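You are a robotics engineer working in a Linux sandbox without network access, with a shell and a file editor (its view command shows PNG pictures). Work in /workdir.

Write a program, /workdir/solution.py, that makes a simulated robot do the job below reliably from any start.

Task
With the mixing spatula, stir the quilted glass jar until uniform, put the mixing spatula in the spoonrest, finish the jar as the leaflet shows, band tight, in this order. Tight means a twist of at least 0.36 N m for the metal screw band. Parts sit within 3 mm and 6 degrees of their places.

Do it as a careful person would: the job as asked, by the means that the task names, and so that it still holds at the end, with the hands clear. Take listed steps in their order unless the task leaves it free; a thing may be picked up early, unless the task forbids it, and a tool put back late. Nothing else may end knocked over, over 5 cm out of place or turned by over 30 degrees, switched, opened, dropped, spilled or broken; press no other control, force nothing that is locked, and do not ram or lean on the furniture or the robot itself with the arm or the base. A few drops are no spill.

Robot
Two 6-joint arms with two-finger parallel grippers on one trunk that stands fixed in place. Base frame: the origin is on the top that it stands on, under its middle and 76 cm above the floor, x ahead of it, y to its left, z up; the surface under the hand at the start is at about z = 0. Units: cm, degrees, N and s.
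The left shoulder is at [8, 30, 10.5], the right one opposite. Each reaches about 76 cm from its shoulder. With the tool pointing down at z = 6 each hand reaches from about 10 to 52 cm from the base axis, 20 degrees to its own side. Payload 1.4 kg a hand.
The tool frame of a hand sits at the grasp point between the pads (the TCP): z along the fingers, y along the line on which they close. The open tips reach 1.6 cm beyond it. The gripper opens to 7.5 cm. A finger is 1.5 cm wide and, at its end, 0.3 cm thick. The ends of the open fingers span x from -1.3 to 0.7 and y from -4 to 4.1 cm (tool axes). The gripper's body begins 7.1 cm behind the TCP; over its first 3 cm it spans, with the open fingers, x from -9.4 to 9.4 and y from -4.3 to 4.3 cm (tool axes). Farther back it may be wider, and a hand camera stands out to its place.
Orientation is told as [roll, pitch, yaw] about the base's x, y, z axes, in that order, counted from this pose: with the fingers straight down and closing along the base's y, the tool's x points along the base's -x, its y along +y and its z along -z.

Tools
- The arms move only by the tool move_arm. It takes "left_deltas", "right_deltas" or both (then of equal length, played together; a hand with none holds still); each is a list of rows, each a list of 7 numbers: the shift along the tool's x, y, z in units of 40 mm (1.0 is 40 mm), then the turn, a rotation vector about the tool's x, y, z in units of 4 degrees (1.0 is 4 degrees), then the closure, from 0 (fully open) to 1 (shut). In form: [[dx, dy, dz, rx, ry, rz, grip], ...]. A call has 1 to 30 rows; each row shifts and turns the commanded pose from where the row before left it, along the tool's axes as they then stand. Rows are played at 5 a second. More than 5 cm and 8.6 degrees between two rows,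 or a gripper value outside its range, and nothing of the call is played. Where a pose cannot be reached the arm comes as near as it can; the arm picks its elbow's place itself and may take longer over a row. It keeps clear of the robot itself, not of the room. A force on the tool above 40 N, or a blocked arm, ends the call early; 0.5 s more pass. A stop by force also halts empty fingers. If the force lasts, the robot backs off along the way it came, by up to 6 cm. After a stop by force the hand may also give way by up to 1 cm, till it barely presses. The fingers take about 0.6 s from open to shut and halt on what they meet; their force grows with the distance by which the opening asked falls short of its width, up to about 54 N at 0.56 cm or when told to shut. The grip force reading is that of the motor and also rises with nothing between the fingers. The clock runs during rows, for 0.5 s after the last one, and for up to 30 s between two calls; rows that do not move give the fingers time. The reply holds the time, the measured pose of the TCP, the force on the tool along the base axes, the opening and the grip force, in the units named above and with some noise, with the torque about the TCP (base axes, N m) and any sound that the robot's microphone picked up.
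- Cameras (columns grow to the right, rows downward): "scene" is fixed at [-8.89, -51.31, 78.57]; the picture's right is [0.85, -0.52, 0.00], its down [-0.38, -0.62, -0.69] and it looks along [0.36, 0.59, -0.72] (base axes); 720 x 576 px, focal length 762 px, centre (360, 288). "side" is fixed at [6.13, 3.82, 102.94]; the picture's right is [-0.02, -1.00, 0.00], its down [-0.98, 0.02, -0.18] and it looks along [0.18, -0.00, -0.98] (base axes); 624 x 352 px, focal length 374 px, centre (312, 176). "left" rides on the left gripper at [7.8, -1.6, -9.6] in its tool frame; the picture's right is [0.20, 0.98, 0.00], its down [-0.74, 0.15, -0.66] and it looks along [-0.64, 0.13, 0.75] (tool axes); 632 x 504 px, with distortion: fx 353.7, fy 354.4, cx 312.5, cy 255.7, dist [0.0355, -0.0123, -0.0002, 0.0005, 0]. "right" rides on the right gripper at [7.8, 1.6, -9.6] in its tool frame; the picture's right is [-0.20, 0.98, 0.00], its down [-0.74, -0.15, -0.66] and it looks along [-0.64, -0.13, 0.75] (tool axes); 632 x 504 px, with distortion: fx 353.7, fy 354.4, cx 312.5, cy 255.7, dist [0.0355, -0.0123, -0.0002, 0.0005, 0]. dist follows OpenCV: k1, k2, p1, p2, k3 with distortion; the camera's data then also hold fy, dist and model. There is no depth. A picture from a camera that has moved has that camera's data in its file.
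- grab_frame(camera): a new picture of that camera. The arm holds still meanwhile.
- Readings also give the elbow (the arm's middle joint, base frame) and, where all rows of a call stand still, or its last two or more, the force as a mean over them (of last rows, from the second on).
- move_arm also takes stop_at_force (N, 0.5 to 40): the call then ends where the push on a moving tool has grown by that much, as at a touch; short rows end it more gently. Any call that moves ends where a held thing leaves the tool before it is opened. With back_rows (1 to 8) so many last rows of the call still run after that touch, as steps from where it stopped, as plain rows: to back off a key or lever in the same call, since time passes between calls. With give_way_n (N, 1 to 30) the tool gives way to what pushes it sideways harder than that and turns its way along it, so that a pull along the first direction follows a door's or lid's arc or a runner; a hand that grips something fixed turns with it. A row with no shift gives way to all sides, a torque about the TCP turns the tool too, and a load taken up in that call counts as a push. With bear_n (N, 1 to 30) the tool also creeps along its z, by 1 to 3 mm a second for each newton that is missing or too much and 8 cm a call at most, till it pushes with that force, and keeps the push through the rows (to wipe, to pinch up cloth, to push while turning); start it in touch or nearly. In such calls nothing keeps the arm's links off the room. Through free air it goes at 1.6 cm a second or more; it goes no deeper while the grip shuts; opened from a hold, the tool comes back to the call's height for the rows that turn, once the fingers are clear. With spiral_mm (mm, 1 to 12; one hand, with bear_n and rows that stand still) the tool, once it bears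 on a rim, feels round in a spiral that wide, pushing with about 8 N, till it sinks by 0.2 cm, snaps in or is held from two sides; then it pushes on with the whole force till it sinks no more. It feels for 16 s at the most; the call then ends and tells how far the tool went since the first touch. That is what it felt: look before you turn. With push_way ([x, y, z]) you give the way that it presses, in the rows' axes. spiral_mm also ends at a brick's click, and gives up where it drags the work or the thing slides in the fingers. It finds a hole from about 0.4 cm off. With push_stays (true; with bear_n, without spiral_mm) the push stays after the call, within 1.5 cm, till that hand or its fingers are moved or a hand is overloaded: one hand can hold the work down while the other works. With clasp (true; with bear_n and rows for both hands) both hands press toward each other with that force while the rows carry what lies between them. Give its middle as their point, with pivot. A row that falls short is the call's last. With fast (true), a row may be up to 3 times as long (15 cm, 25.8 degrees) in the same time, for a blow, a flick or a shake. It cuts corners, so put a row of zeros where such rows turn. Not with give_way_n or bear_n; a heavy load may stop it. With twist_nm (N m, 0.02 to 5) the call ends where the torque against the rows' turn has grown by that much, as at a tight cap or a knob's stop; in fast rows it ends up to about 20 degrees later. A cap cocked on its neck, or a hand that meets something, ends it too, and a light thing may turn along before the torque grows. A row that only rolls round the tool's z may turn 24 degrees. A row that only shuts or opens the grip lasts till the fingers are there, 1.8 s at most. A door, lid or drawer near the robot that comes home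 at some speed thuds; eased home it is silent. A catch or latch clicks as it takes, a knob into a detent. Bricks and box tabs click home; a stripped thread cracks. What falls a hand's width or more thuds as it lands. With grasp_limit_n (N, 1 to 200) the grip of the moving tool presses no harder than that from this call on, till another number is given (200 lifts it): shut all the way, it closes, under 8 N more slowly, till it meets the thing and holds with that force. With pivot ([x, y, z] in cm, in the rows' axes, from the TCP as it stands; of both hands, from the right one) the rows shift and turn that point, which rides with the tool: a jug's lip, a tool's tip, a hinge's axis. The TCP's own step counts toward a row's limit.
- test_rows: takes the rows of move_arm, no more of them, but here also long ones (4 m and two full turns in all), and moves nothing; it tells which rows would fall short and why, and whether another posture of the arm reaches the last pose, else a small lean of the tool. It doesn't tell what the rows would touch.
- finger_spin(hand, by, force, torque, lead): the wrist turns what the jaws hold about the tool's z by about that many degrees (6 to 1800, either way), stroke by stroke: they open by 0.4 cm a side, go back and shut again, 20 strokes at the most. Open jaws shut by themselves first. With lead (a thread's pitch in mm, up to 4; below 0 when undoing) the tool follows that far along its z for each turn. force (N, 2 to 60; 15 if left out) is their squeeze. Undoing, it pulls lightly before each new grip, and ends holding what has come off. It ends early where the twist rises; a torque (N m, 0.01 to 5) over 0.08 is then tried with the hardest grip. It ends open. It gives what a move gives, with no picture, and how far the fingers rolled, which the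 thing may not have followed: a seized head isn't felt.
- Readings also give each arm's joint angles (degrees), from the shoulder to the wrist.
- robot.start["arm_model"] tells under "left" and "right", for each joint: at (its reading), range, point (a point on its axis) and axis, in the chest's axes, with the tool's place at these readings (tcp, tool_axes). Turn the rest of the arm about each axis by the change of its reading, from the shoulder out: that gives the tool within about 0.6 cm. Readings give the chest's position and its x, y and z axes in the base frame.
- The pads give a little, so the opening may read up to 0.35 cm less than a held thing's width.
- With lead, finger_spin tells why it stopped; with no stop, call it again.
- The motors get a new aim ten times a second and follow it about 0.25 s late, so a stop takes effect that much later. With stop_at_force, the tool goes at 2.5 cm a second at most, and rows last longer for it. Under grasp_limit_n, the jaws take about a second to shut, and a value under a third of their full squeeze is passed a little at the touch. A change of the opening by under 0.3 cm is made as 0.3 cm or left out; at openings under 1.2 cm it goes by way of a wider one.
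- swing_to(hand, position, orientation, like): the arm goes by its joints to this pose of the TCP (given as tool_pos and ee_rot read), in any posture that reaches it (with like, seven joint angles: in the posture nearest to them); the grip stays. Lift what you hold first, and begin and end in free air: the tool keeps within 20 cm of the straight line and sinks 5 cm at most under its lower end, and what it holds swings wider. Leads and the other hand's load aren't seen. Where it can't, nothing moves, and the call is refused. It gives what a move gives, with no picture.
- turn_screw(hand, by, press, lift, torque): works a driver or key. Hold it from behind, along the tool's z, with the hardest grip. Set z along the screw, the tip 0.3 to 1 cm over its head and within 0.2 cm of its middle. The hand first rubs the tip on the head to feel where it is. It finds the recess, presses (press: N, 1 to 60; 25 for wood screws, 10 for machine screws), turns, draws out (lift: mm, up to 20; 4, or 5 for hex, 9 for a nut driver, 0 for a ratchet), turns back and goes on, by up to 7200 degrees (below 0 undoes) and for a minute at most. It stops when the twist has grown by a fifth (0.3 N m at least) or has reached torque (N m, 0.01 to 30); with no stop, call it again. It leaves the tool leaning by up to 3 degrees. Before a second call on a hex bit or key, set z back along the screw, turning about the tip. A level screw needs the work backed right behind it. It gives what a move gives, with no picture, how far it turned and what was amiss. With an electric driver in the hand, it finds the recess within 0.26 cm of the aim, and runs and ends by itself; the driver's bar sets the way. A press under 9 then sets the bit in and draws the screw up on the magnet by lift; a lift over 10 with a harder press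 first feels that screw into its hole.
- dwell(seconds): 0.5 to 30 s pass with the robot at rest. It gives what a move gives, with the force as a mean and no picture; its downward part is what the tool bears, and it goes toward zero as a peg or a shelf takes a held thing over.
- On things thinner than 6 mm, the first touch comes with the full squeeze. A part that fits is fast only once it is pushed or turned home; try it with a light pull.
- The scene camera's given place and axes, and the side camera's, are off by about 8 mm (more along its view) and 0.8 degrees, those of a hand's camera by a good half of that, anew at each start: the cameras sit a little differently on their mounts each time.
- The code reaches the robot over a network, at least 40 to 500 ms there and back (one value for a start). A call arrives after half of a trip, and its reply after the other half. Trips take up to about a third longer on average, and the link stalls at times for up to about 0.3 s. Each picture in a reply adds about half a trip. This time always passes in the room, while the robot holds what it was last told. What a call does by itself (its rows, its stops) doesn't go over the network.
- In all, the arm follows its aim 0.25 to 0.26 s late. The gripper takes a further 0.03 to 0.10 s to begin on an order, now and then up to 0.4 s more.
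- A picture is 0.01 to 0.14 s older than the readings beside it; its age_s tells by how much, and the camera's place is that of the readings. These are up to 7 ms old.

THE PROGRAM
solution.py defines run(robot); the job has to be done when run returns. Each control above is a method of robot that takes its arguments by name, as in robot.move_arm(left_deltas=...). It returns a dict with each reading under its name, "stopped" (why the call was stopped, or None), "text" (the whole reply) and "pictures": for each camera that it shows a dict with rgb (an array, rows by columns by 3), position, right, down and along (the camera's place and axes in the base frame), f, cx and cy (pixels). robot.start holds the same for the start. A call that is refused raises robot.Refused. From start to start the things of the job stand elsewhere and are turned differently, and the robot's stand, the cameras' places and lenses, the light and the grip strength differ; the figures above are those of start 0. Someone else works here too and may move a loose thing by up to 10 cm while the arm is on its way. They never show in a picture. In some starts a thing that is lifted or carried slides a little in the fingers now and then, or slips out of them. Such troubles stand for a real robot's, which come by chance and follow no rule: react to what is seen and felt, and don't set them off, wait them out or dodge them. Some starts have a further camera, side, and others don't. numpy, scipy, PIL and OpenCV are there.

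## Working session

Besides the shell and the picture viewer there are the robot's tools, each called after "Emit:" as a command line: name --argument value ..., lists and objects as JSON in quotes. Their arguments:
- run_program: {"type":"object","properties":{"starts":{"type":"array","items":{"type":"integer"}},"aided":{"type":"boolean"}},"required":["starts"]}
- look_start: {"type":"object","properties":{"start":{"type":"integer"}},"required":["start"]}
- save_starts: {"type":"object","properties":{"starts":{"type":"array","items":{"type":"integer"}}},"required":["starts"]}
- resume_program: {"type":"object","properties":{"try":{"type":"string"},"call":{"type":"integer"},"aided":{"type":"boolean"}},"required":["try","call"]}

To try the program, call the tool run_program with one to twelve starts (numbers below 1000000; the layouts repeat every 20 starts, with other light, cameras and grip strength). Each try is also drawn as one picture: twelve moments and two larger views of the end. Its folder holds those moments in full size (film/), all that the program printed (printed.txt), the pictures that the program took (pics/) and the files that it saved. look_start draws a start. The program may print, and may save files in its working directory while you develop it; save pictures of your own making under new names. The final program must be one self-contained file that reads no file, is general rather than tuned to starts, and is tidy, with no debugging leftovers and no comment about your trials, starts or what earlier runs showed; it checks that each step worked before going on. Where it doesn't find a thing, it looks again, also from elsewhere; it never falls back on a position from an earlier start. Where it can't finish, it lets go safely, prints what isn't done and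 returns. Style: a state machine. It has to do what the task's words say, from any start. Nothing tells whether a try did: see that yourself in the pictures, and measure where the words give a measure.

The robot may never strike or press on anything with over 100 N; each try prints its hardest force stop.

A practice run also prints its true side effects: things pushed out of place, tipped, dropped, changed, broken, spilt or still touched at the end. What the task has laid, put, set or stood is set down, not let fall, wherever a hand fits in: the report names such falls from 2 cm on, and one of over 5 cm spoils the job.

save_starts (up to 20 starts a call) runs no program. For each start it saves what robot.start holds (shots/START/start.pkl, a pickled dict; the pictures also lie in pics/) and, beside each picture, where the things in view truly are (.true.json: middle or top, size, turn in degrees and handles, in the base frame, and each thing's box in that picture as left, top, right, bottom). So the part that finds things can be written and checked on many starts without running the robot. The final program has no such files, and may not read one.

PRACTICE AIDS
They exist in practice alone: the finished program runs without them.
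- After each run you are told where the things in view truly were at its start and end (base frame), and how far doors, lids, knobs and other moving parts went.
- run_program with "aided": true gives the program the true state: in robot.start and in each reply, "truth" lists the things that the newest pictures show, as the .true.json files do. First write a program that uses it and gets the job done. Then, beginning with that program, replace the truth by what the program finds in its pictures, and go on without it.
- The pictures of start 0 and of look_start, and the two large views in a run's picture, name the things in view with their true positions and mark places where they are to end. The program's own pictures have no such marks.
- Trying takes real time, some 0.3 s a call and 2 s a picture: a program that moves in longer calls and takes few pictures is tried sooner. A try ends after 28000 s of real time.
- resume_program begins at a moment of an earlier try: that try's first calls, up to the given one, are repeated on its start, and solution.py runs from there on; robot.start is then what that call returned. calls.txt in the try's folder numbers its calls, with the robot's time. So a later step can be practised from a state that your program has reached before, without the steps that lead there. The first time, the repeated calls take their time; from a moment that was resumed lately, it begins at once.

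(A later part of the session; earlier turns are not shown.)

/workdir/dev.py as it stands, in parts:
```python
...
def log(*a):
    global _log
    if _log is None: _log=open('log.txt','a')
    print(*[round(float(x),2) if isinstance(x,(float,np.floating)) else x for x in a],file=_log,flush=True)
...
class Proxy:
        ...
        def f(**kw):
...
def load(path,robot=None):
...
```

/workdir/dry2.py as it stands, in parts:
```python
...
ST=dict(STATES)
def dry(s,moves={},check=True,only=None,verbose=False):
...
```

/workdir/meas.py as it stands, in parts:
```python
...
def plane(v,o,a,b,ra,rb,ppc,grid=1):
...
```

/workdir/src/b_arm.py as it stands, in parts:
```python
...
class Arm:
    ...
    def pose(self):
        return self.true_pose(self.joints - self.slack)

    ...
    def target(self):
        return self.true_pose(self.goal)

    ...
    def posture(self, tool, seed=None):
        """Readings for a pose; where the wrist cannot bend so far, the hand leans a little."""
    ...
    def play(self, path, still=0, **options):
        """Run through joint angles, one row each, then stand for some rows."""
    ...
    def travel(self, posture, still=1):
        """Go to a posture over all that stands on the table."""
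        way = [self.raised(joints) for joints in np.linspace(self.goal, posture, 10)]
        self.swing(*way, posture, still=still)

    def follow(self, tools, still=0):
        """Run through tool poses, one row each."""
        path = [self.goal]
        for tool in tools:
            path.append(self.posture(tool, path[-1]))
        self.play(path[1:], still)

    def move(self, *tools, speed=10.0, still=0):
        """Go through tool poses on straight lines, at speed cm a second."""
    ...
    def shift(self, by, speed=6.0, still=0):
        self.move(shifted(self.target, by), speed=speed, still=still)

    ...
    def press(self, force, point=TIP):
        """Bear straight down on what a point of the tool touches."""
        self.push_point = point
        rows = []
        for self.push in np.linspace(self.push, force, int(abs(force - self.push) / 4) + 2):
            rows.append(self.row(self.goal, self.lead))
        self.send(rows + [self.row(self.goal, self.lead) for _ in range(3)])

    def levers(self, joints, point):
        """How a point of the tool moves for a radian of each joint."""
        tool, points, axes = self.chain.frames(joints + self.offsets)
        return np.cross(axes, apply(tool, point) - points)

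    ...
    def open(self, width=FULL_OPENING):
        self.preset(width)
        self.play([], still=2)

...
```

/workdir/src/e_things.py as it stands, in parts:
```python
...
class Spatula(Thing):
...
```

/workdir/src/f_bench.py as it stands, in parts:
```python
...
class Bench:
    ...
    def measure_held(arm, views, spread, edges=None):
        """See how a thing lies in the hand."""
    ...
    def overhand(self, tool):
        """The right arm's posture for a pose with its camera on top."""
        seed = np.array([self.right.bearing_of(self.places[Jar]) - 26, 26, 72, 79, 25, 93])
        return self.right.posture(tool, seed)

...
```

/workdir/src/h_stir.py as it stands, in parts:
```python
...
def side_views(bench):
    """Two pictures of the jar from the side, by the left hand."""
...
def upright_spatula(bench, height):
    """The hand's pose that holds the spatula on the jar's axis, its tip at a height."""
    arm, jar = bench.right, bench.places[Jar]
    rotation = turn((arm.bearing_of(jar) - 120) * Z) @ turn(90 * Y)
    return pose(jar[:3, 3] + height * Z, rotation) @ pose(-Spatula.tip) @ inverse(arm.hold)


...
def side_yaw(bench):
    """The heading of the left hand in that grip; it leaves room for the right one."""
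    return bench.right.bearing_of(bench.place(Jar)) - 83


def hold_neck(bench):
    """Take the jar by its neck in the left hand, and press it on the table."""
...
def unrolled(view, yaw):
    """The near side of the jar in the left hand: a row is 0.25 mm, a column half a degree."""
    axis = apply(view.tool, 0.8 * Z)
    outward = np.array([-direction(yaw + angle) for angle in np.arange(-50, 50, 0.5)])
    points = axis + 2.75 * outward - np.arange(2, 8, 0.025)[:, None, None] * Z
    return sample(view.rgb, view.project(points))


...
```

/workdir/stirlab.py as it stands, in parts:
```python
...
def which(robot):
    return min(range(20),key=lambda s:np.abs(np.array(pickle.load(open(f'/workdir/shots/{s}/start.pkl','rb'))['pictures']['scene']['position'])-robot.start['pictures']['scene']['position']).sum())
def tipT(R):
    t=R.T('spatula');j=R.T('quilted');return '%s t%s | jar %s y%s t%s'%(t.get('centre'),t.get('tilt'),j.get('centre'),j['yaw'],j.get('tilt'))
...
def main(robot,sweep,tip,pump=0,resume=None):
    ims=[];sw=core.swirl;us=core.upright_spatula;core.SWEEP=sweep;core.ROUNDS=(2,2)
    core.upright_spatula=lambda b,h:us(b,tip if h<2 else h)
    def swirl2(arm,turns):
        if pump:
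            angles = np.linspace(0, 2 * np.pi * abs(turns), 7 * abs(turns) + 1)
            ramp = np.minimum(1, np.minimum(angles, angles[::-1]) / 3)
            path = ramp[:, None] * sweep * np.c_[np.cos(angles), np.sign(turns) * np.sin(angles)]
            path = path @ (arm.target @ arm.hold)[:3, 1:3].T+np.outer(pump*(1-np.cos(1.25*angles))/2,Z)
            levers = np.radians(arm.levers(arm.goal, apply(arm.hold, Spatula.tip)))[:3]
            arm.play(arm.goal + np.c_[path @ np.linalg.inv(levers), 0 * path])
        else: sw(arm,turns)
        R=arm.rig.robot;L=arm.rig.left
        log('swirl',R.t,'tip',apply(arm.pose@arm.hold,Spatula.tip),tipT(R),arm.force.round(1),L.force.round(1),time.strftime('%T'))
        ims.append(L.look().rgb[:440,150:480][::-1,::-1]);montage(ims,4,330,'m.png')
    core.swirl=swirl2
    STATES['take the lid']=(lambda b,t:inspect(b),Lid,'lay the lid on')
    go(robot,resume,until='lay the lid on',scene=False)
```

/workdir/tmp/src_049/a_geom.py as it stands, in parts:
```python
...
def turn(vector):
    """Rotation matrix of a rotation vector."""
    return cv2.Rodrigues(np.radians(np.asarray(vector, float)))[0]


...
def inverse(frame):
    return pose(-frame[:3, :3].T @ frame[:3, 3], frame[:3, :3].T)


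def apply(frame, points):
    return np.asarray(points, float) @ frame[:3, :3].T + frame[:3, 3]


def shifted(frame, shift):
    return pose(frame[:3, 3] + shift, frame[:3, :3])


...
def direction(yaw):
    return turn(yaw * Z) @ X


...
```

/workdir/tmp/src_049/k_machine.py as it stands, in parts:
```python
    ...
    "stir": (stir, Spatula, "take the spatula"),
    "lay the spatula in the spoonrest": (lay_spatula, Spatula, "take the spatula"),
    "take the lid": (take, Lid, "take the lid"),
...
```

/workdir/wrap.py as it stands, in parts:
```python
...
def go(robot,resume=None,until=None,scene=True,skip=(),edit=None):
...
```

View /workdir/tmp/a.png

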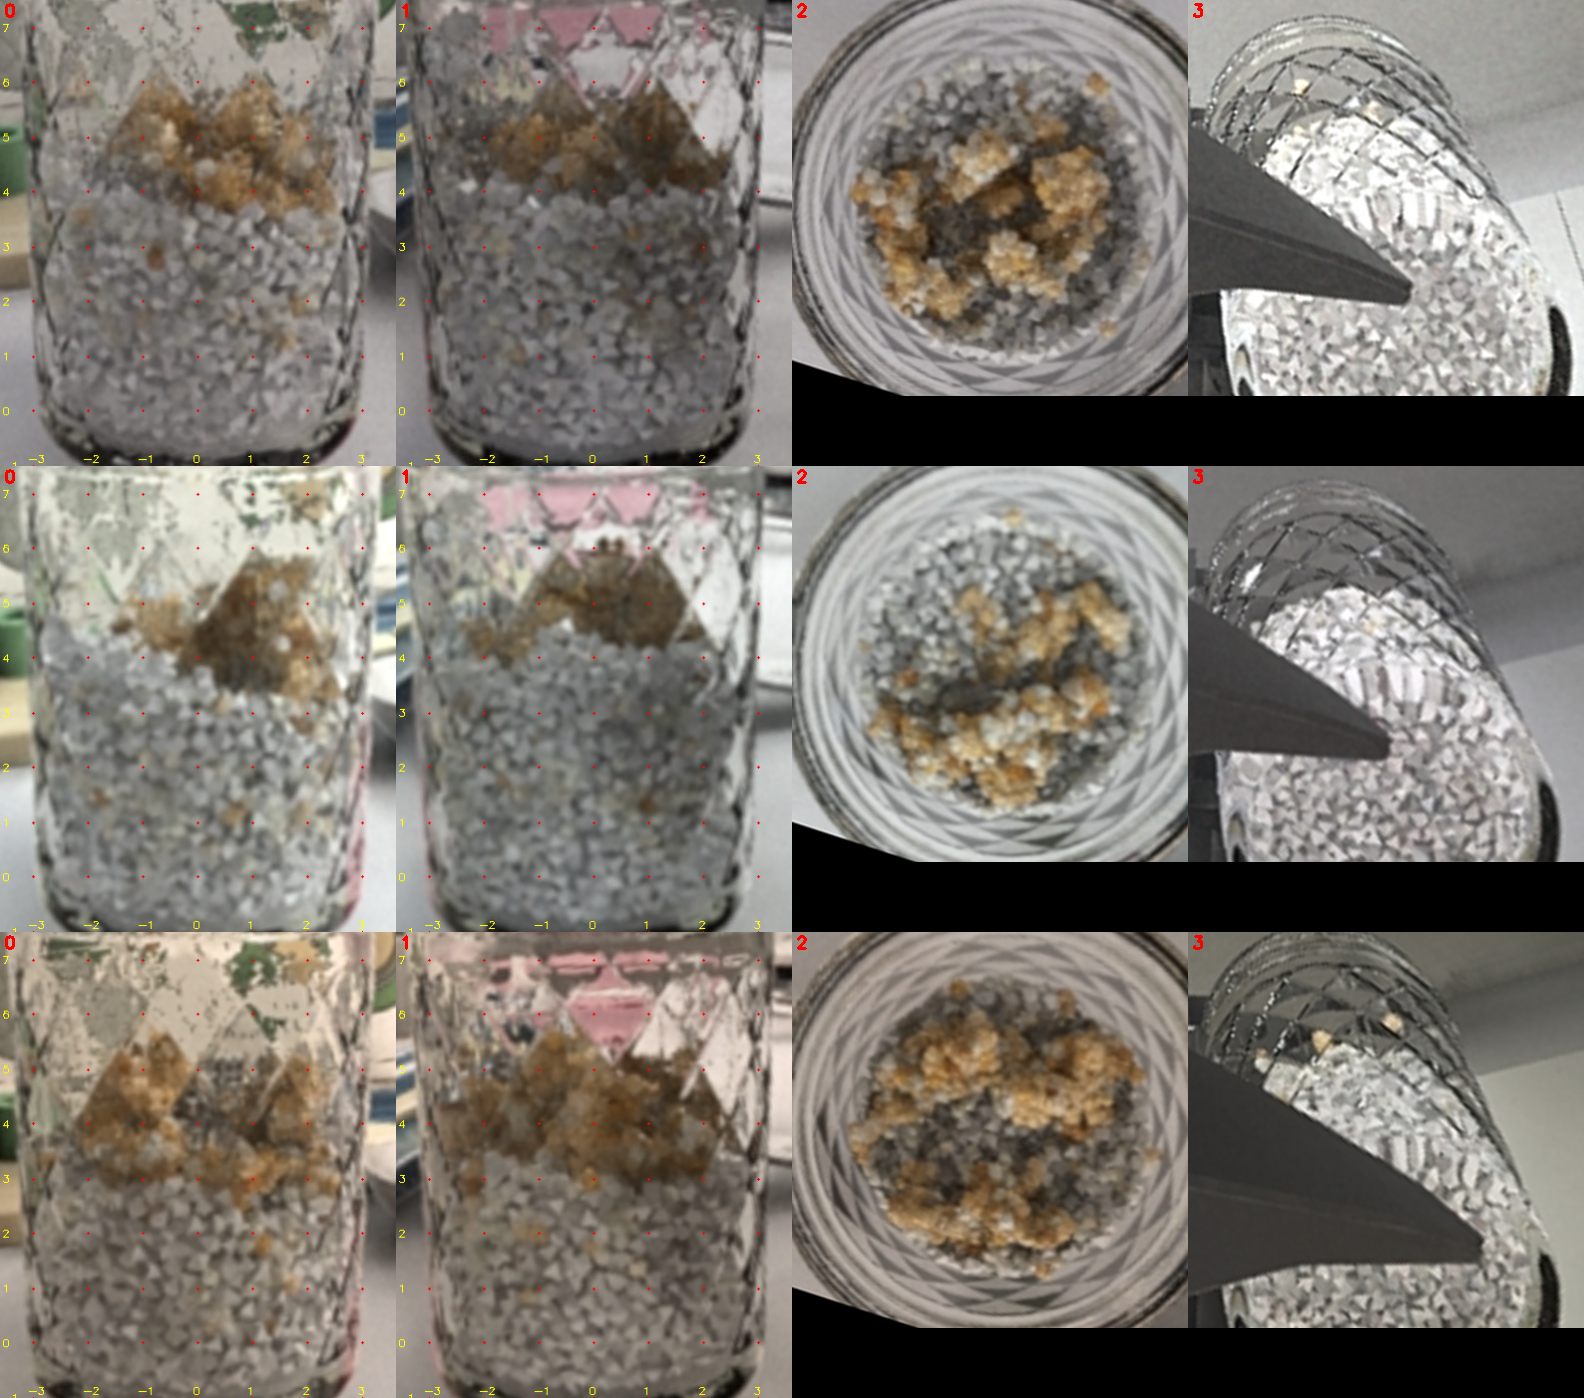

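```bash
cd /workdir
cat > mix2.py <<'E'
from stirlab import *
pi=np.pi
def circ(rows,turns,a,b,lead=0,z=0):
    an=np.linspace(0,2*pi*abs(turns),int(rows*abs(turns))+1);r=np.minimum(1,np.minimum(an,an[::-1])/3);an=an*np.sign(turns);s=np.sign(turns)
    return r[:,None]*np.c_[a*np.cos(an),b*np.sin(an),z+0*an,-lead*s*np.sin(an),lead*s*np.cos(an)]
def liss(n,a,pa,b,pb,ph=0):
    k=np.arange(n+1);r=np.minimum(1,np.minimum(k,k[::-1])/2)
    return r[:,None]*np.c_[a*np.sin(2*pi*k/pa+ph),b*np.sin(2*pi*k/pb),0*k,0*k,0*k]
def pts(L): return np.array([list(p)+[0]*(5-len(p)) for p in L],float)
def chop(k):
    g=np.random.default_rng(k);L=[]
    for i in range(5):
        y,n=g.uniform(-1,1,2)*(1.0,1.9);L+=[(y,n,6),(y,n,6),(y,n,3),(y,n,0),(-y*.5,-n*.3,0),(-y*.5,-n*.3,3)]
    return pts([(0,0,3)]+L[:-1])
def fold(k):
    s=(-1)**k;L=[]
    for y in(-.7,.7,0): L+=[(y,2.2*s,0),(y,2.4*s,1),(y,2.3*s,5.5),(y,0,6),(y,-2.3*s,6),(y,-2.3*s,3),(y,-2.3*s,0),(y,-2*s,0),(y,0,0)]
    return pts(L)
def perform(arm,P):
    F=arm.target@arm.hold@pose(Spatula.tip);A=np.c_[F[:3,1],F[:3,2],Z]
    if np.abs(P[:,3:]).max()>0:
        arm.follow([pose(F[:3,3]+A@p[:3],turn(np.cross(A[:,:2]@p[3:5],Z))@F[:3,:3])@pose(-Spatula.tip)@inverse(arm.hold) for p in P])
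    else:
        J=np.radians(arm.levers(arm.goal,apply(arm.hold,Spatula.tip)))[:3];T=arm.target
        arm.play([arm.posture(shifted(T,p[2]*Z),arm.goal)+np.r_[A[:,:2]@p[:2]@np.linalg.inv(J),0,0,0] for p in P])
def shares(top,wall):
    out=[]
    for im,m in((top,np.hypot(*np.mgrid[-1:1:1j*top.shape[0],-1:1:1j*top.shape[1]])<.7),(wall,np.ones(wall.shape[:2],bool))):
        c=np.log(cv2.GaussianBlur(im,(0,0),1.5)+np.float32(5));w=(c[...,0]-c[...,2])[m];w=w-np.percentile(w,8);out+=[(w>.3).mean(),w.mean()]
    return np.round(out,3)
def mix(bench,rounds,tip=1.2):
    left,right=bench.arms;R=bench.rig.robot;yaw=side_yaw(bench);tops=[];walls=[]
    right.travel(bench.overhand(upright_spatula(bench,12)))
    bench.measure_held(right,side_views(bench),(0.4,0.3,0.5,0,4,2));hold_neck(bench);jar=bench.places[Jar][:3,3]
    def look():
        U=upright_spatula(bench,11.5);a=(U@right.hold)[:3,1];a=a*np.sign(a[0])
        right.move(U,shifted(U,7*a),speed=12,still=1);top=plane(right.look(),jar+5*Z,X,Y,(-3.3,3.3),(-3.3,3.3),30,0);right.move(U,speed=12)
        u=unrolled(left.look(),yaw);tops.append(top);walls.append(u[60:200]);log('look',R.t,shares(top,u[125:195]),tipT(R),time.strftime('%T'))
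        pickle.dump((tops,walls),open('mix.pkl','wb'))
    look()
    for calls in rounds:
        right.move(upright_spatula(bench,tip+1.5),speed=12);right.move(upright_spatula(bench,tip),speed=5)
        for P in calls: perform(right,P)
        look()
    left.press(0,left.push_point);left.open();left.shift(-5*direction(yaw))
def rounds(f,sizes=(1,1,2,4)):
    k=itertools.count();return [[f(next(k)) for _ in range(n)] for n in sizes]
PAT={1:rounds(lambda k:circ(7,4*(-1)**k,2,2.8)),2:rounds(lambda k:circ(4,7*(-1)**k,2.3,3.2)),3:rounds(lambda k:liss(29,1,29,3,6,k)),
 4:rounds(lambda k:circ(9,3*(-1)**k,1.6,2.2,9)),6:rounds(lambda k:circ(9,3*(-1)**k,1.6,2.2,-9)),7:rounds(chop),9:rounds(fold),10:rounds(lambda k:circ(5,5.8,1.1,1.5)),11:rounds(lambda k:liss(29,2.2,4,1.3,29))}
def main(robot,PAT=PAT,tip=1.2):
    s=which(robot)
    STATES['stir']=(lambda b,t:mix(b,PAT[s],tip),Spatula,'lay the spatula in the spoonrest')
    go(robot,until='take the lid',scene=False)
def sheet(run,starts):
    rows=[]
    for s in starts:
        try: t,w=pickle.load(open(f'/workdir/runs/{run}_start{s}/mix.pkl','rb'))
        except Exception: continue
        ims=[cv2.resize(i,(170,170)) for i in t]+[cv2.resize(i,(243,170)) for i in w[-2:]];cv2.putText(ims[0],str(s),(3,18),0,.7,(255,0,0),2);rows.append(ims)
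    row(rows)
E
cat > solution.py <<'E'
import sys; sys.path.insert(0,'/workdir')
from mix2 import *
def run(robot): main(robot)
E
cat > t.py <<'E'
import dry2,mix2
from dry2 import *
os.chdir('/tmp');mix2.tipT=lambda R:''
for s,P in mix2.PAT.items():
    ST['stir']=(lambda b,t:mix2.mix(b,P[:2]),Spatula,'x')
    dry(s,only=('take the spatula','stir'))
E
python t.py
```

```text
1 {} t 89 calls 30 stir/hands -0.3@attempt:34
2 {} t 91 calls 30 stir/hands -0.2@attempt:34
3 {} t 91 calls 31 stir/hands 0.1@attempt:34
4 {} t 88 calls 30 stir/hands -0.4@attempt:34
6 {} t 90 calls 30 stir/hands -0.4@attempt:34
7 {} t 89 calls 30 stir/hands 0.1@attempt:34
9 {} t 88 calls 30 stir/hands 0.3@attempt:34
10 {} t 93 calls 31 stir/hands 0.5@attempt:34
11 {} t 91 calls 31 stir/hands -0.3@attempt:34
```

Emit:
run_program --starts '[1,2,3,4,6,7,9,10,11]'

```text
start 1: the program ran to its end; ended at 294 s after 131 calls; force stops 0; side effects: none; picture: runs/055_start1/film.png
truly, at the start (base frame, cm): mixing spatula middle [25.9, -13.3, 0.3], turned -12.0 degrees; quilted glass jar middle [31.1, 5.1, 5.1], turned -90.0 degrees; spoonrest inside top [42.0, -7.5, 0.4], turned -90.0 degrees; flat metal lid middle [21.4, 16.1, 2.1], turned -90.0 degrees; round scrub label middle [43.2, 30.9, 3.9], turned -91.0 degrees; jar collar middle [41.8, 12.6, 1.7], turned -91.0 degrees; small wooden scoop middle [46.4, 24.5, 4.5], turned -91.0 degrees; essential oil vial middle [46.3, 19.0, 3.6], turned -91.0 degrees; metal screw band middle [28.5, 24.9, 0.8], turned -60.0 degrees; jar finishing board middle [42.7, 20.0, 2.0], turned -91.0 degrees; lid middle [33.5, 41.5, 7.5], turned -80.0 degrees; vanilla cap middle [26.0, 34.5, 9.8], turned -78.0 degrees; medium measuring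 spoon middle [30.9, -25.0, 0.6], turned 7.0 degrees; small measuring spoon middle [29.1, -29.9, 0.5], turned -2.0 degrees; lavender oil bottle middle [33.5, 41.5, 4.0], turned -80.0 degrees; vanilla extract bottle middle [26.0, 34.5, 5.1], turned -78.0 degrees
truly, at the end (base frame, cm): mixing spatula middle [41.5, -7.6, 0.7], turned 88.0 degrees; quilted glass jar middle [31.2, 5.0, 5.1], turned -90.0 degrees; spoonrest inside top [42.0, -7.5, 0.4], turned -90.0 degrees; flat metal lid middle [21.4, 16.1, 2.1], turned -90.0 degrees; round scrub label middle [43.2, 30.9, 3.9], turned -91.0 degrees; jar collar middle [41.8, 12.6, 1.7], turned -91.0 degrees; small wooden scoop middle [46.4, 24.5, 4.5], turned -91.0 degrees; essential oil vial middle [46.3, 19.0, 3.6], turned -91.0 degrees; metal screw band middle [28.5, 24.9, 0.8], turned -60.0 degrees; spoonrest middle [42.0, -7.5, 0.6], turned -90.0 degrees; vanilla cap middle [26.0, 34.5, 9.8], turned -78.0 degrees; large measuring spoon middle [31.5, -4.2, 0.9], turned 20.0 degrees; vanilla extract bottle middle [26.0, 34.5, 5.1], turned -78.0 degrees; ramekin middle [51.5, -23.0, 2.3], turned -90.0 degrees; lid middle [33.5, 41.5, 7.5], turned -80.0 degrees; medium measuring spoon middle [30.9, -25.0, 0.6], turned 7.0 degrees
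truly, parts that move: kitchen scale tare button slides from 0 (shut) to 2 (open) mm: -0 at the start, -0 to -0 on the way, -0 at the end
until 131

start 2: the program ran to its end; ended at 303 s after 134 calls; force stops 0; side effects: none; picture: runs/055_start2/film.png
truly, at the start (base frame, cm): mixing spatula middle [17.6, -14.3, 0.3], turned -10.0 degrees; quilted glass jar middle [31.1, 5.1, 5.1], turned -90.0 degrees; spoonrest inside top [42.0, -7.5, 0.4], turned -90.0 degrees; flat metal lid middle [20.5, 13.7, 2.1], turned -82.0 degrees; round scrub label middle [43.4, 30.4, 3.9], turned -90.0 degrees; jar collar middle [42.2, 12.1, 1.7], turned -90.0 degrees; small wooden scoop middle [46.6, 24.0, 4.5], turned -90.0 degrees; essential oil vial middle [46.6, 18.5, 3.6], turned -90.0 degrees; metal screw band middle [28.5, 24.9, 0.8], turned -60.0 degrees; jar finishing board middle [43.0, 19.5, 2.0], turned -90.0 degrees; lid middle [33.5, 41.5, 7.5], turned -80.0 degrees; vanilla cap middle [26.0, 34.5, 9.8], turned -78.0 degrees; medium measuring spoon middle [30.9, -25.0, 0.6], turned 7.0 degrees; small measuring spoon middle [29.1, -29.9, 0.5], turned -2.0 degrees; lavender oil bottle middle [33.5, 41.5, 4.0], turned -80.0 degrees; vanilla extract bottle middle [26.0, 34.5, 5.1], turned -78.0 degrees
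truly, at the end (base frame, cm): mixing spatula middle [41.9, -7.6, 0.7], turned 90.0 degrees; quilted glass jar middle [31.2, 5.0, 5.1], turned -90.0 degrees; spoonrest inside top [42.0, -7.5, 0.4], turned -90.0 degrees; flat metal lid middle [20.5, 13.7, 2.1], turned -82.0 degrees; round scrub label middle [43.4, 30.4, 3.9], turned -90.0 degrees; jar collar middle [42.2, 12.1, 1.7], turned -90.0 degrees; small wooden scoop middle [46.6, 24.0, 4.5], turned -90.0 degrees; essential oil vial middle [46.6, 18.5, 3.6], turned -90.0 degrees; metal screw band middle [28.5, 24.9, 0.8], turned -60.0 degrees; spoonrest middle [42.0, -7.5, 0.6], turned -90.0 degrees; vanilla cap middle [26.0, 34.5, 9.8], turned -78.0 degrees; large measuring spoon middle [31.5, -4.2, 0.9], turned 20.0 degrees; ramekin middle [51.5, -23.0, 2.3], turned -90.0 degrees; vanilla extract bottle middle [26.0, 34.5, 5.1], turned -78.0 degrees; lid middle [33.5, 41.5, 7.5], turned -80.0 degrees; medium measuring spoon middle [30.9, -25.0, 0.6], turned 7.0 degrees
until 134

start 3: the program ran to its end; ended at 268 s after 131 calls; force stops 0; side effects: none; picture: runs/055_start3/film.png
truly, at the start (base frame, cm): mixing spatula middle [28.2, -18.2, 0.3], turned 1.0 degrees; quilted glass jar middle [31.1, 5.1, 5.1], turned -90.0 degrees; spoonrest inside top [42.0, -7.5, 0.4], turned -90.0 degrees; flat metal lid middle [22.7, 14.5, 2.1], turned -71.0 degrees; round scrub label middle [43.4, 30.4, 3.9], turned -90.0 degrees; jar collar middle [42.2, 12.1, 1.7], turned -90.0 degrees; small wooden scoop middle [46.6, 24.0, 4.5], turned -90.0 degrees; essential oil vial middle [46.6, 18.5, 3.6], turned -90.0 degrees; metal screw band middle [28.5, 24.9, 0.8], turned -60.0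 degrees; jar finishing board middle [43.0, 19.5, 2.0], turned -90.0 degrees; lid middle [33.5, 41.5, 7.5], turned -80.0 degrees; vanilla cap middle [26.0, 34.5, 9.8], turned -78.0 degrees; medium measuring spoon middle [30.9, -25.0, 0.6], turned 7.0 degrees; small measuring spoon middle [29.1, -29.9, 0.5], turned -2.0 degrees; lavender oil bottle middle [33.5, 41.5, 4.0], turned -80.0 degrees; vanilla extract bottle middle [26.0, 34.5, 5.1], turned -78.0 degrees
truly, at the end (base frame, cm): mixing spatula middle [41.8, -8.1, 0.7], turned 89.0 degrees; quilted glass jar middle [31.2, 5.0, 5.1], turned -90.0 degrees; spoonrest inside top [42.0, -7.5, 0.4], turned -90.0 degrees; flat metal lid middle [22.7, 14.5, 2.1], turned -71.0 degrees; round scrub label middle [43.4, 30.4, 3.9], turned -90.0 degrees; jar collar middle [42.2, 12.1, 1.7], turned -90.0 degrees; small wooden scoop middle [46.6, 24.0, 4.5], turned -90.0 degrees; essential oil vial middle [46.6, 18.5, 3.6], turned -90.0 degrees; metal screw band middle [28.5, 24.9, 0.8], turned -60.0 degrees; spoonrest middle [42.0, -7.5, 0.6], turned -90.0 degrees; vanilla cap middle [26.0, 34.5, 9.8], turned -78.0 degrees; large measuring spoon middle [31.5, -4.2, 0.9], turned 20.0 degrees; ramekin middle [51.5, -23.0, 2.3], turned -90.0 degrees; vanilla extract bottle middle [26.0, 34.5, 5.1], turned -78.0 degrees; lid middle [33.5, 41.5, 7.5], turned -80.0 degrees; medium measuring spoon middle [30.9, -25.0, 0.6], turned 7.0 degrees
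truly, parts that move: kitchen scale tare button slides from 0 (shut) to 2 (open) mm: -0 at the start, -0 to -0 on the way, -0 at the end
until 131

start 4: the program ran to its end; ended at 271 s after 134 calls; force stops 0; side effects: none; picture: runs/055_start4/film.png
truly, at the start (base frame, cm): mixing spatula middle [27.0, -16.6, 0.3], turned -18.0 degrees; quilted glass jar middle [31.1, 5.1, 5.1], turned -90.0 degrees; spoonrest inside top [42.0, -7.5, 0.4], turned -90.0 degrees; flat metal lid middle [21.3, 15.0, 2.1], turned -87.0 degrees; round scrub label middle [43.4, 30.4, 3.9], turned -90.0 degrees; jar collar middle [42.2, 12.1, 1.7], turned -90.0 degrees; small wooden scoop middle [46.6, 24.0, 4.5], turned -90.0 degrees; essential oil vial middle [46.6, 18.5, 3.6], turned -90.0 degrees; metal screw band middle [28.5, 24.9, 0.8], turned -60.0 degrees; jar finishing board middle [43.0, 19.5, 2.0], turned -90.0 degrees; lid middle [33.5, 41.5, 7.5], turned -80.0 degrees; vanilla cap middle [26.0, 34.5, 9.8], turned -78.0 degrees; medium measuring spoon middle [30.9, -25.0, 0.6], turned 7.0 degrees; small measuring spoon middle [29.1, -29.9, 0.5], turned -2.0 degrees; lavender oil bottle middle [33.5, 41.5, 4.0], turned -80.0 degrees; vanilla extract bottle middle [26.0, 34.5, 5.1], turned -78.0 degrees
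truly, at the end (base frame, cm): mixing spatula middle [42.4, -7.4, 0.7], turned 92.0 degrees; quilted glass jar middle [30.8, 4.5, 5.1], turned -91.0 degrees; spoonrest inside top [42.0, -7.5, 0.4], turned -90.0 degrees; flat metal lid middle [21.3, 15.0, 2.1], turned -87.0 degrees; round scrub label middle [43.4, 30.4, 3.9], turned -90.0 degrees; jar collar middle [42.2, 12.1, 1.7], turned -90.0 degrees; small wooden scoop middle [46.6, 24.0, 4.5], turned -90.0 degrees; essential oil vial middle [46.6, 18.5, 3.6], turned -90.0 degrees; metal screw band middle [28.5, 24.9, 0.8], turned -60.0 degrees; spoonrest middle [42.0, -7.5, 0.6], turned -90.0 degrees; vanilla cap middle [26.0, 34.5, 9.8], turned -78.0 degrees; large measuring spoon middle [31.5, -4.2, 0.9], turned 20.0 degrees; ramekin middle [51.5, -23.0, 2.3], turned -90.0 degrees; vanilla extract bottle middle [26.0, 34.5, 5.1], turned -78.0 degrees; lid middle [33.5, 41.5, 7.5], turned -80.0 degrees; medium measuring spoon middle [30.9, -25.0, 0.6], turned 7.0 degrees
truly, parts that move: kitchen scale tare button slides from 0 (shut) to 2 (open) mm: -0 at the start, -0 to -0 on the way, -0 at the end
until 134

start 6: the program ran to its end; ended at 304 s after 133 calls; force stops 0; side effects: none; picture: runs/055_start6/film.png
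truly, at the start (base frame, cm): mixing spatula middle [26.5, -16.3, 0.3], turned -25.0 degrees; quilted glass jar middle [31.1, 5.1, 5.1], turned -90.0 degrees; spoonrest inside top [42.0, -7.5, 0.4], turned -90.0 degrees; flat metal lid middle [23.9, 15.5, 2.1], turned -83.0 degrees; round scrub label middle [43.4, 30.4, 3.9], turned -90.0 degrees; jar collar middle [42.2, 12.1, 1.7], turned -90.0 degrees; small wooden scoop middle [46.6, 24.0, 4.5], turned -90.0 degrees; essential oil vial middle [46.6, 18.5, 3.6], turned -90.0 degrees; metal screw band middle [28.5, 24.9, 0.8], turned -60.0 degrees; jar finishing board middle [43.0, 19.5, 2.0], turned -90.0 degrees; lid middle [33.5, 41.5, 7.5], turned -80.0 degrees; vanilla cap middle [26.0, 34.5, 9.8], turned -78.0 degrees; medium measuring spoon middle [30.9, -25.0, 0.6], turned 7.0 degrees; small measuring spoon middle [29.1, -29.9, 0.5], turned -2.0 degrees; lavender oil bottle middle [33.5, 41.5, 4.0], turned -80.0 degrees; vanilla extract bottle middle [26.0, 34.5, 5.1], turned -78.0 degrees
truly, at the end (base frame, cm): mixing spatula middle [41.9, -7.2, 0.7], turned 89.0 degrees; quilted glass jar middle [31.2, 5.0, 5.1], turned -91.0 degrees; spoonrest inside top [42.0, -7.5, 0.4], turned -90.0 degrees; flat metal lid middle [23.9, 15.5, 2.1], turned -83.0 degrees; round scrub label middle [43.4, 30.4, 3.9], turned -90.0 degrees; jar collar middle [42.2, 12.1, 1.7], turned -90.0 degrees; small wooden scoop middle [46.6, 24.0, 4.5], turned -90.0 degrees; essential oil vial middle [46.6, 18.5, 3.6], turned -90.0 degrees; metal screw band middle [28.5, 24.9, 0.8], turned -60.0 degrees; spoonrest middle [42.0, -7.5, 0.6], turned -90.0 degrees; vanilla cap middle [26.0, 34.5, 9.8], turned -78.0 degrees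; large measuring spoon middle [31.5, -4.2, 0.9], turned 20.0 degrees; ramekin middle [51.5, -23.0, 2.3], turned -90.0 degrees; vanilla extract bottle middle [26.0, 34.5, 5.1], turned -78.0 degrees; lid middle [33.5, 41.5, 7.5], turned -80.0 degrees; medium measuring spoon middle [30.9, -25.0, 0.6], turned 7.0 degrees
until 133

start 7: the program ran to its end; ended at 276 s after 134 calls; force stops 0; side effects: none; picture: runs/055_start7/film.png
truly, at the start (base frame, cm): mixing spatula middle [19.8, -16.6, 0.3], turned -2.0 degrees; quilted glass jar middle [31.1, 5.1, 5.1], turned -90.0 degrees; spoonrest inside top [42.0, -7.5, 0.4], turned -90.0 degrees; flat metal lid middle [25.3, 15.3, 2.1], turned -90.0 degrees; round scrub label middle [43.1, 29.9, 3.9], turned -91.0 degrees; jar collar middle [41.7, 11.6, 1.7], turned -91.0 degrees; small wooden scoop middle [46.2, 23.4, 4.5], turned -91.0 degrees; essential oil vial middle [46.2, 17.9, 3.6], turned -91.0 degrees; metal screw band middle [28.5, 24.9, 0.8], turned -60.0 degrees; jar finishing board middle [42.6, 19.0, 2.0], turned -91.0 degrees; lid middle [33.5, 41.5, 7.5], turned -80.0 degrees; vanilla cap middle [26.0, 34.5, 9.8], turned -78.0 degrees; medium measuring spoon middle [30.9, -25.0, 0.6], turned 7.0 degrees; small measuring spoon middle [29.1, -29.9, 0.5], turned -2.0 degrees; lavender oil bottle middle [33.5, 41.5, 4.0], turned -80.0 degrees; vanilla extract bottle middle [26.0, 34.5, 5.1], turned -78.0 degrees
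truly, at the end (base frame, cm): mixing spatula middle [43.1, -7.0, 0.7], turned 83.0 degrees; quilted glass jar middle [31.2, 5.0, 5.1], turned -91.0 degrees; spoonrest inside top [42.0, -7.5, 0.4], turned -90.0 degrees; flat metal lid middle [25.3, 15.3, 2.1], turned -90.0 degrees; round scrub label middle [43.1, 29.9, 3.9], turned -91.0 degrees; jar collar middle [41.7, 11.6, 1.7], turned -91.0 degrees; small wooden scoop middle [46.2, 23.4, 4.5], turned -91.0 degrees; essential oil vial middle [46.2, 17.9, 3.6], turned -91.0 degrees; metal screw band middle [28.5, 24.9, 0.8], turned -60.0 degrees; spoonrest middle [42.0, -7.5, 0.6], turned -90.0 degrees; vanilla cap middle [26.0, 34.5, 9.8], turned -78.0 degrees; large measuring spoon middle [31.5, -4.2, 0.9], turned 20.0 degrees; ramekin middle [51.5, -23.0, 2.3], turned -90.0 degrees; vanilla extract bottle middle [26.0, 34.5, 5.1], turned -78.0 degrees; lid middle [33.5, 41.5, 7.5], turned -80.0 degrees; medium measuring spoon middle [30.9, -25.0, 0.6], turned 7.0 degrees
truly, parts that move: kitchen scale tare button slides from 0 (shut) to 2 (open) mm: -0 at the start, -0 to -0 on the way, -0 at the end
until 134

start 9: the program crashed; ended at 166 s after 84 calls; force stops 0; side effects: none; picture: runs/055_start9/film.png
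truly, at the start (base frame, cm): mixing spatula middle [25.7, -17.6, 0.3], turned -17.0 degrees; quilted glass jar middle [31.1, 5.1, 5.1], turned -90.0 degrees; spoonrest inside top [42.0, -7.5, 0.4], turned -90.0 degrees; flat metal lid middle [21.8, 13.7, 2.1], turned -98.0 degrees; round scrub label middle [43.2, 30.0, 3.9], turned -90.0 degrees; jar collar middle [42.0, 11.7, 1.7], turned -90.0 degrees; small wooden scoop middle [46.4, 23.6, 4.5], turned -90.0 degrees; essential oil vial middle [46.4, 18.1, 3.6], turned -90.0 degrees; metal screw band middle [28.5, 24.9, 0.8], turned -60.0 degrees; jar finishing board middle [42.8, 19.1, 2.0], turned -90.0 degrees; lid middle [33.5, 41.5, 7.5], turned -80.0 degrees; vanilla cap middle [26.0, 34.5, 9.8], turned -78.0 degrees; medium measuring spoon middle [30.9, -25.0, 0.6], turned 7.0 degrees; small measuring spoon middle [29.1, -29.9, 0.5], turned -2.0 degrees; lavender oil bottle middle [33.5, 41.5, 4.0], turned -80.0 degrees; vanilla extract bottle middle [26.0, 34.5, 5.1], turned -78.0 degrees
truly, at the end (base frame, cm): mixing spatula middle [23.7, -18.9, 0.3], turned -17.0 degrees; quilted glass jar middle [31.1, 5.1, 5.1], turned -90.0 degrees; spoonrest inside top [42.0, -7.5, 0.4], turned -90.0 degrees; flat metal lid middle [21.8, 13.7, 2.1], turned -98.0 degrees; round scrub label middle [43.2, 30.0, 3.9], turned -90.0 degrees; jar collar middle [42.0, 11.7, 1.7], turned -90.0 degrees; small wooden scoop middle [46.4, 23.6, 4.5], turned -90.0 degrees; essential oil vial middle [46.4, 18.1, 3.6], turned -90.0 degrees; metal screw band middle [28.5, 24.9, 0.8], turned -60.0 degrees; spoonrest middle [42.0, -7.5, 0.6], turned -90.0 degrees; vanilla cap middle [26.0, 34.5, 9.8], turned -78.0 degrees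; large measuring spoon middle [31.5, -4.2, 0.9], turned 20.0 degrees; vanilla extract bottle middle [26.0, 34.5, 5.1], turned -78.0 degrees; ramekin middle [51.5, -23.0, 2.3], turned -90.0 degrees; lid middle [33.5, 41.5, 7.5], turned -80.0 degrees; medium measuring spoon middle [30.9, -25.0, 0.6], turned 7.0 degrees
truly, parts that move: kitchen scale tare button slides from 0 (shut) to 2 (open) mm: -0 at the start, -0 to -0 on the way, -0 at the end
! stir 75  the spatula slipped out of the hand
Traceback (most recent call last):
  File "solution.py", line 3, in run
    def run(robot): main(robot)
                    ~~~~^^^^^^^
  File "/workdir/mix2.py", line 53, in main
    go(robot,until='take the lid',scene=False)
    ~~^^^^^^^^^^^^^^^^^^^^^^^^^^^^^^^^^^^^^^^^
  File "/workdir/wrap.py", line 61, in go
    core.finish(bench,core.work(bench,state))
                      ~~~~~~~~~^^^^^^^^^^^^^
  File "/workdir/src/k_machine.py", line 46, in work
    if attempt(step, bench, thing):
       ~~~~~~~^^^^^^^^^^^^^^^^^^^^
  File "/workdir/src/k_machine.py", line 34, in attempt
    action(*arguments)
    ~~~~~~^^^^^^^^^^^^
  File "/workdir/wrap.py", line 53, in g
    try: return f(b,th)
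                ~^^^^^^
  File "/workdir/src/h_stir.py", line 142, in lay_spatula
    bench.measure_held(arm, [view], (0.3, 0.1, 0.2, 0, 2, 1))
    ~~~~~~~~~~~~~~~~~~^^^^^^^^^^^^^^^^^^^^^^^^^^^^^^^^^^^^^^^
  File "/workdir/src/f_bench.py", line 94, in measure_held
    frame, share = fit_edges(edges or arm.held.edges, arm.pose @ arm.hold, views, spread)
                                      ^^^^^^^^^^^^^^
AttributeError: 'NoneType' object has no attribute 'edges'

start 10: the program ran to its end; ended at 284 s after 136 calls; force stops 0; side effects: none; picture: runs/055_start10/film.png
truly, at the start (base frame, cm): mixing spatula middle [16.6, -14.0, 0.3], turned 7.0 degrees; quilted glass jar middle [31.1, 5.1, 5.1], turned -90.0 degrees; spoonrest inside top [42.0, -7.5, 0.4], turned -90.0 degrees; flat metal lid middle [24.9, 15.5, 2.1], turned -89.0 degrees; round scrub label middle [43.4, 30.4, 3.9], turned -90.0 degrees; jar collar middle [42.2, 12.1, 1.7], turned -90.0 degrees; small wooden scoop middle [46.6, 24.0, 4.5], turned -90.0 degrees; essential oil vial middle [46.6, 18.5, 3.6], turned -90.0 degrees; metal screw band middle [28.5, 24.9, 0.8], turned -60.0 degrees; jar finishing board middle [43.0, 19.5, 2.0], turned -90.0 degrees; lid middle [33.5, 41.5, 7.5], turned -80.0 degrees; vanilla cap middle [26.0, 34.5, 9.8], turned -78.0 degrees; medium measuring spoon middle [30.9, -25.0, 0.6], turned 7.0 degrees; small measuring spoon middle [29.1, -29.9, 0.5], turned -2.0 degrees; lavender oil bottle middle [33.5, 41.5, 4.0], turned -80.0 degrees; vanilla extract bottle middle [26.0, 34.5, 5.1], turned -78.0 degrees
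truly, at the end (base frame, cm): mixing spatula middle [41.9, -7.4, 0.7], turned 89.0 degrees; quilted glass jar middle [31.2, 5.0, 5.1], turned -90.0 degrees; spoonrest inside top [42.0, -7.5, 0.4], turned -90.0 degrees; flat metal lid middle [24.9, 15.5, 2.1], turned -89.0 degrees; round scrub label middle [43.4, 30.4, 3.9], turned -90.0 degrees; jar collar middle [42.2, 12.1, 1.7], turned -90.0 degrees; small wooden scoop middle [46.6, 24.0, 4.5], turned -90.0 degrees; essential oil vial middle [46.6, 18.5, 3.6], turned -90.0 degrees; metal screw band middle [28.5, 24.9, 0.8], turned -60.0 degrees; spoonrest middle [42.0, -7.5, 0.6], turned -90.0 degrees; vanilla cap middle [26.0, 34.5, 9.8], turned -78.0 degrees; large measuring spoon middle [31.5, -4.2, 0.9], turned 20.0 degrees; ramekin middle [51.5, -23.0, 2.3], turned -90.0 degrees; vanilla extract bottle middle [26.0, 34.5, 5.1], turned -78.0 degrees; lid middle [33.5, 41.5, 7.5], turned -80.0 degrees; medium measuring spoon middle [30.9, -25.0, 0.6], turned 7.0 degrees
truly, parts that move: kitchen scale tare button slides from 0 (shut) to 2 (open) mm: -0 at the start, -0 to -0 on the way, -0 at the end
until 136

start 11: the program ran to its end; ended at 339 s after 139 calls; force stops 0; side effects: none; picture: runs/055_start11/film.png
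truly, at the start (base frame, cm): mixing spatula middle [24.7, -19.0, 0.3], turned 3.0 degrees; quilted glass jar middle [31.1, 5.1, 5.1], turned -90.0 degrees; spoonrest inside top [42.0, -7.5, 0.4], turned -90.0 degrees; flat metal lid middle [20.4, 13.9, 2.1], turned -101.0 degrees; round scrub label middle [43.4, 30.4, 3.9], turned -90.0 degrees; jar collar middle [42.2, 12.1, 1.7], turned -90.0 degrees; small wooden scoop middle [46.6, 24.0, 4.5], turned -90.0 degrees; essential oil vial middle [46.6, 18.5, 3.6], turned -90.0 degrees; metal screw band middle [28.5, 24.9, 0.8], turned -60.0 degrees; jar finishing board middle [43.0, 19.5, 2.0], turned -90.0 degrees; lid middle [33.5, 41.5, 7.5], turned -80.0 degrees; vanilla cap middle [26.0, 34.5, 9.8], turned -78.0 degrees; medium measuring spoon middle [30.9, -25.0, 0.6], turned 7.0 degrees; small measuring spoon middle [29.1, -29.9, 0.5], turned -2.0 degrees; lavender oil bottle middle [33.5, 41.5, 4.0], turned -80.0 degrees; vanilla extract bottle middle [26.0, 34.5, 5.1], turned -78.0 degrees
truly, at the end (base frame, cm): mixing spatula middle [41.9, -6.9, 0.7], turned 90.0 degrees; quilted glass jar middle [31.1, 5.1, 5.1], turned -90.0 degrees; spoonrest inside top [42.0, -7.5, 0.4], turned -90.0 degrees; flat metal lid middle [20.4, 13.9, 2.1], turned -101.0 degrees; round scrub label middle [43.4, 30.4, 3.9], turned -90.0 degrees; jar collar middle [42.2, 12.1, 1.7], turned -90.0 degrees; small wooden scoop middle [46.6, 24.0, 4.5], turned -90.0 degrees; essential oil vial middle [46.6, 18.5, 3.6], turned -90.0 degrees; metal screw band middle [28.5, 24.9, 0.8], turned -60.0 degrees; spoonrest middle [42.0, -7.5, 0.6], turned -90.0 degrees; vanilla cap middle [26.0, 34.5, 9.8], turned -78.0 degrees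; large measuring spoon middle [31.5, -4.2, 0.9], turned 20.0 degrees; vanilla extract bottle middle [26.0, 34.5, 5.1], turned -78.0 degrees; ramekin middle [51.5, -23.0, 2.3], turned -90.0 degrees; lid middle [33.5, 41.5, 7.5], turned -80.0 degrees; medium measuring spoon middle [30.9, -25.0, 0.6], turned 7.0 degrees
truly, parts that move: kitchen scale tare button slides from 0 (shut) to 2 (open) mm: -0 at the start, -0 to -0 on the way, -0 at the end
until 139
```

```bash
cd /workdir; for s in 1 2 3 4 6 7 10 11; do echo -n "$s: "; grep '^look' runs/055_start$s/log.txt | grep -o '\[.*\]' | tr '\n' ' '; grep '!!' runs/055_start$s/log.txt; echo; done; python -c "
from mix2 import *
sheet('055',(1,2,3,4,6,7,10,11))"
```

```text
1: [0.   0.1  0.   0.02] [0.   0.1  0.05 0.05] [0.   0.1  0.04 0.05] [0.   0.09 0.   0.03] [0.   0.1  0.02 0.05] 
2: [0.   0.04 0.   0.02] [0.   0.04 0.01 0.03] [0.   0.05 0.01 0.03] [0.   0.04 0.   0.02] [0.   0.04 0.01 0.03] 
3: [0.   0.02 0.   0.14] [0.   0.03 0.   0.14] [0.   0.02 0.   0.14] [0.   0.02 0.   0.14] [0.   0.02 0.04 0.17] 
4: [0.   0.05 0.   0.02] [0.   0.05 0.   0.02] [0.   0.06 0.   0.02] [0.   0.05 0.   0.02] [0.   0.05 0.   0.02] 
6: [0.   0.07 0.   0.02] [0.   0.07 0.   0.02] [0.   0.08 0.   0.02] [0.   0.07 0.03 0.03] [0.   0.07 0.   0.02] 
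7: [0.   0.1  0.   0.05] [0.   0.1  0.   0.06] [0.   0.1  0.   0.06] [0.   0.1  0.02 0.07] [0.   0.1  0.   0.06] 
10: [0.   0.04 0.   0.02] [0.   0.04 0.   0.02] [0.   0.04 0.   0.02] [0.   0.04 0.   0.02] [0.   0.04 0.   0.02] 
11: [0.   0.05 0.   0.02] [0.   0.06 0.   0.02] [0.   0.05 0.   0.02] [0.   0.05 0.   0.02] [0.   0.07 0.   0.03] 
```

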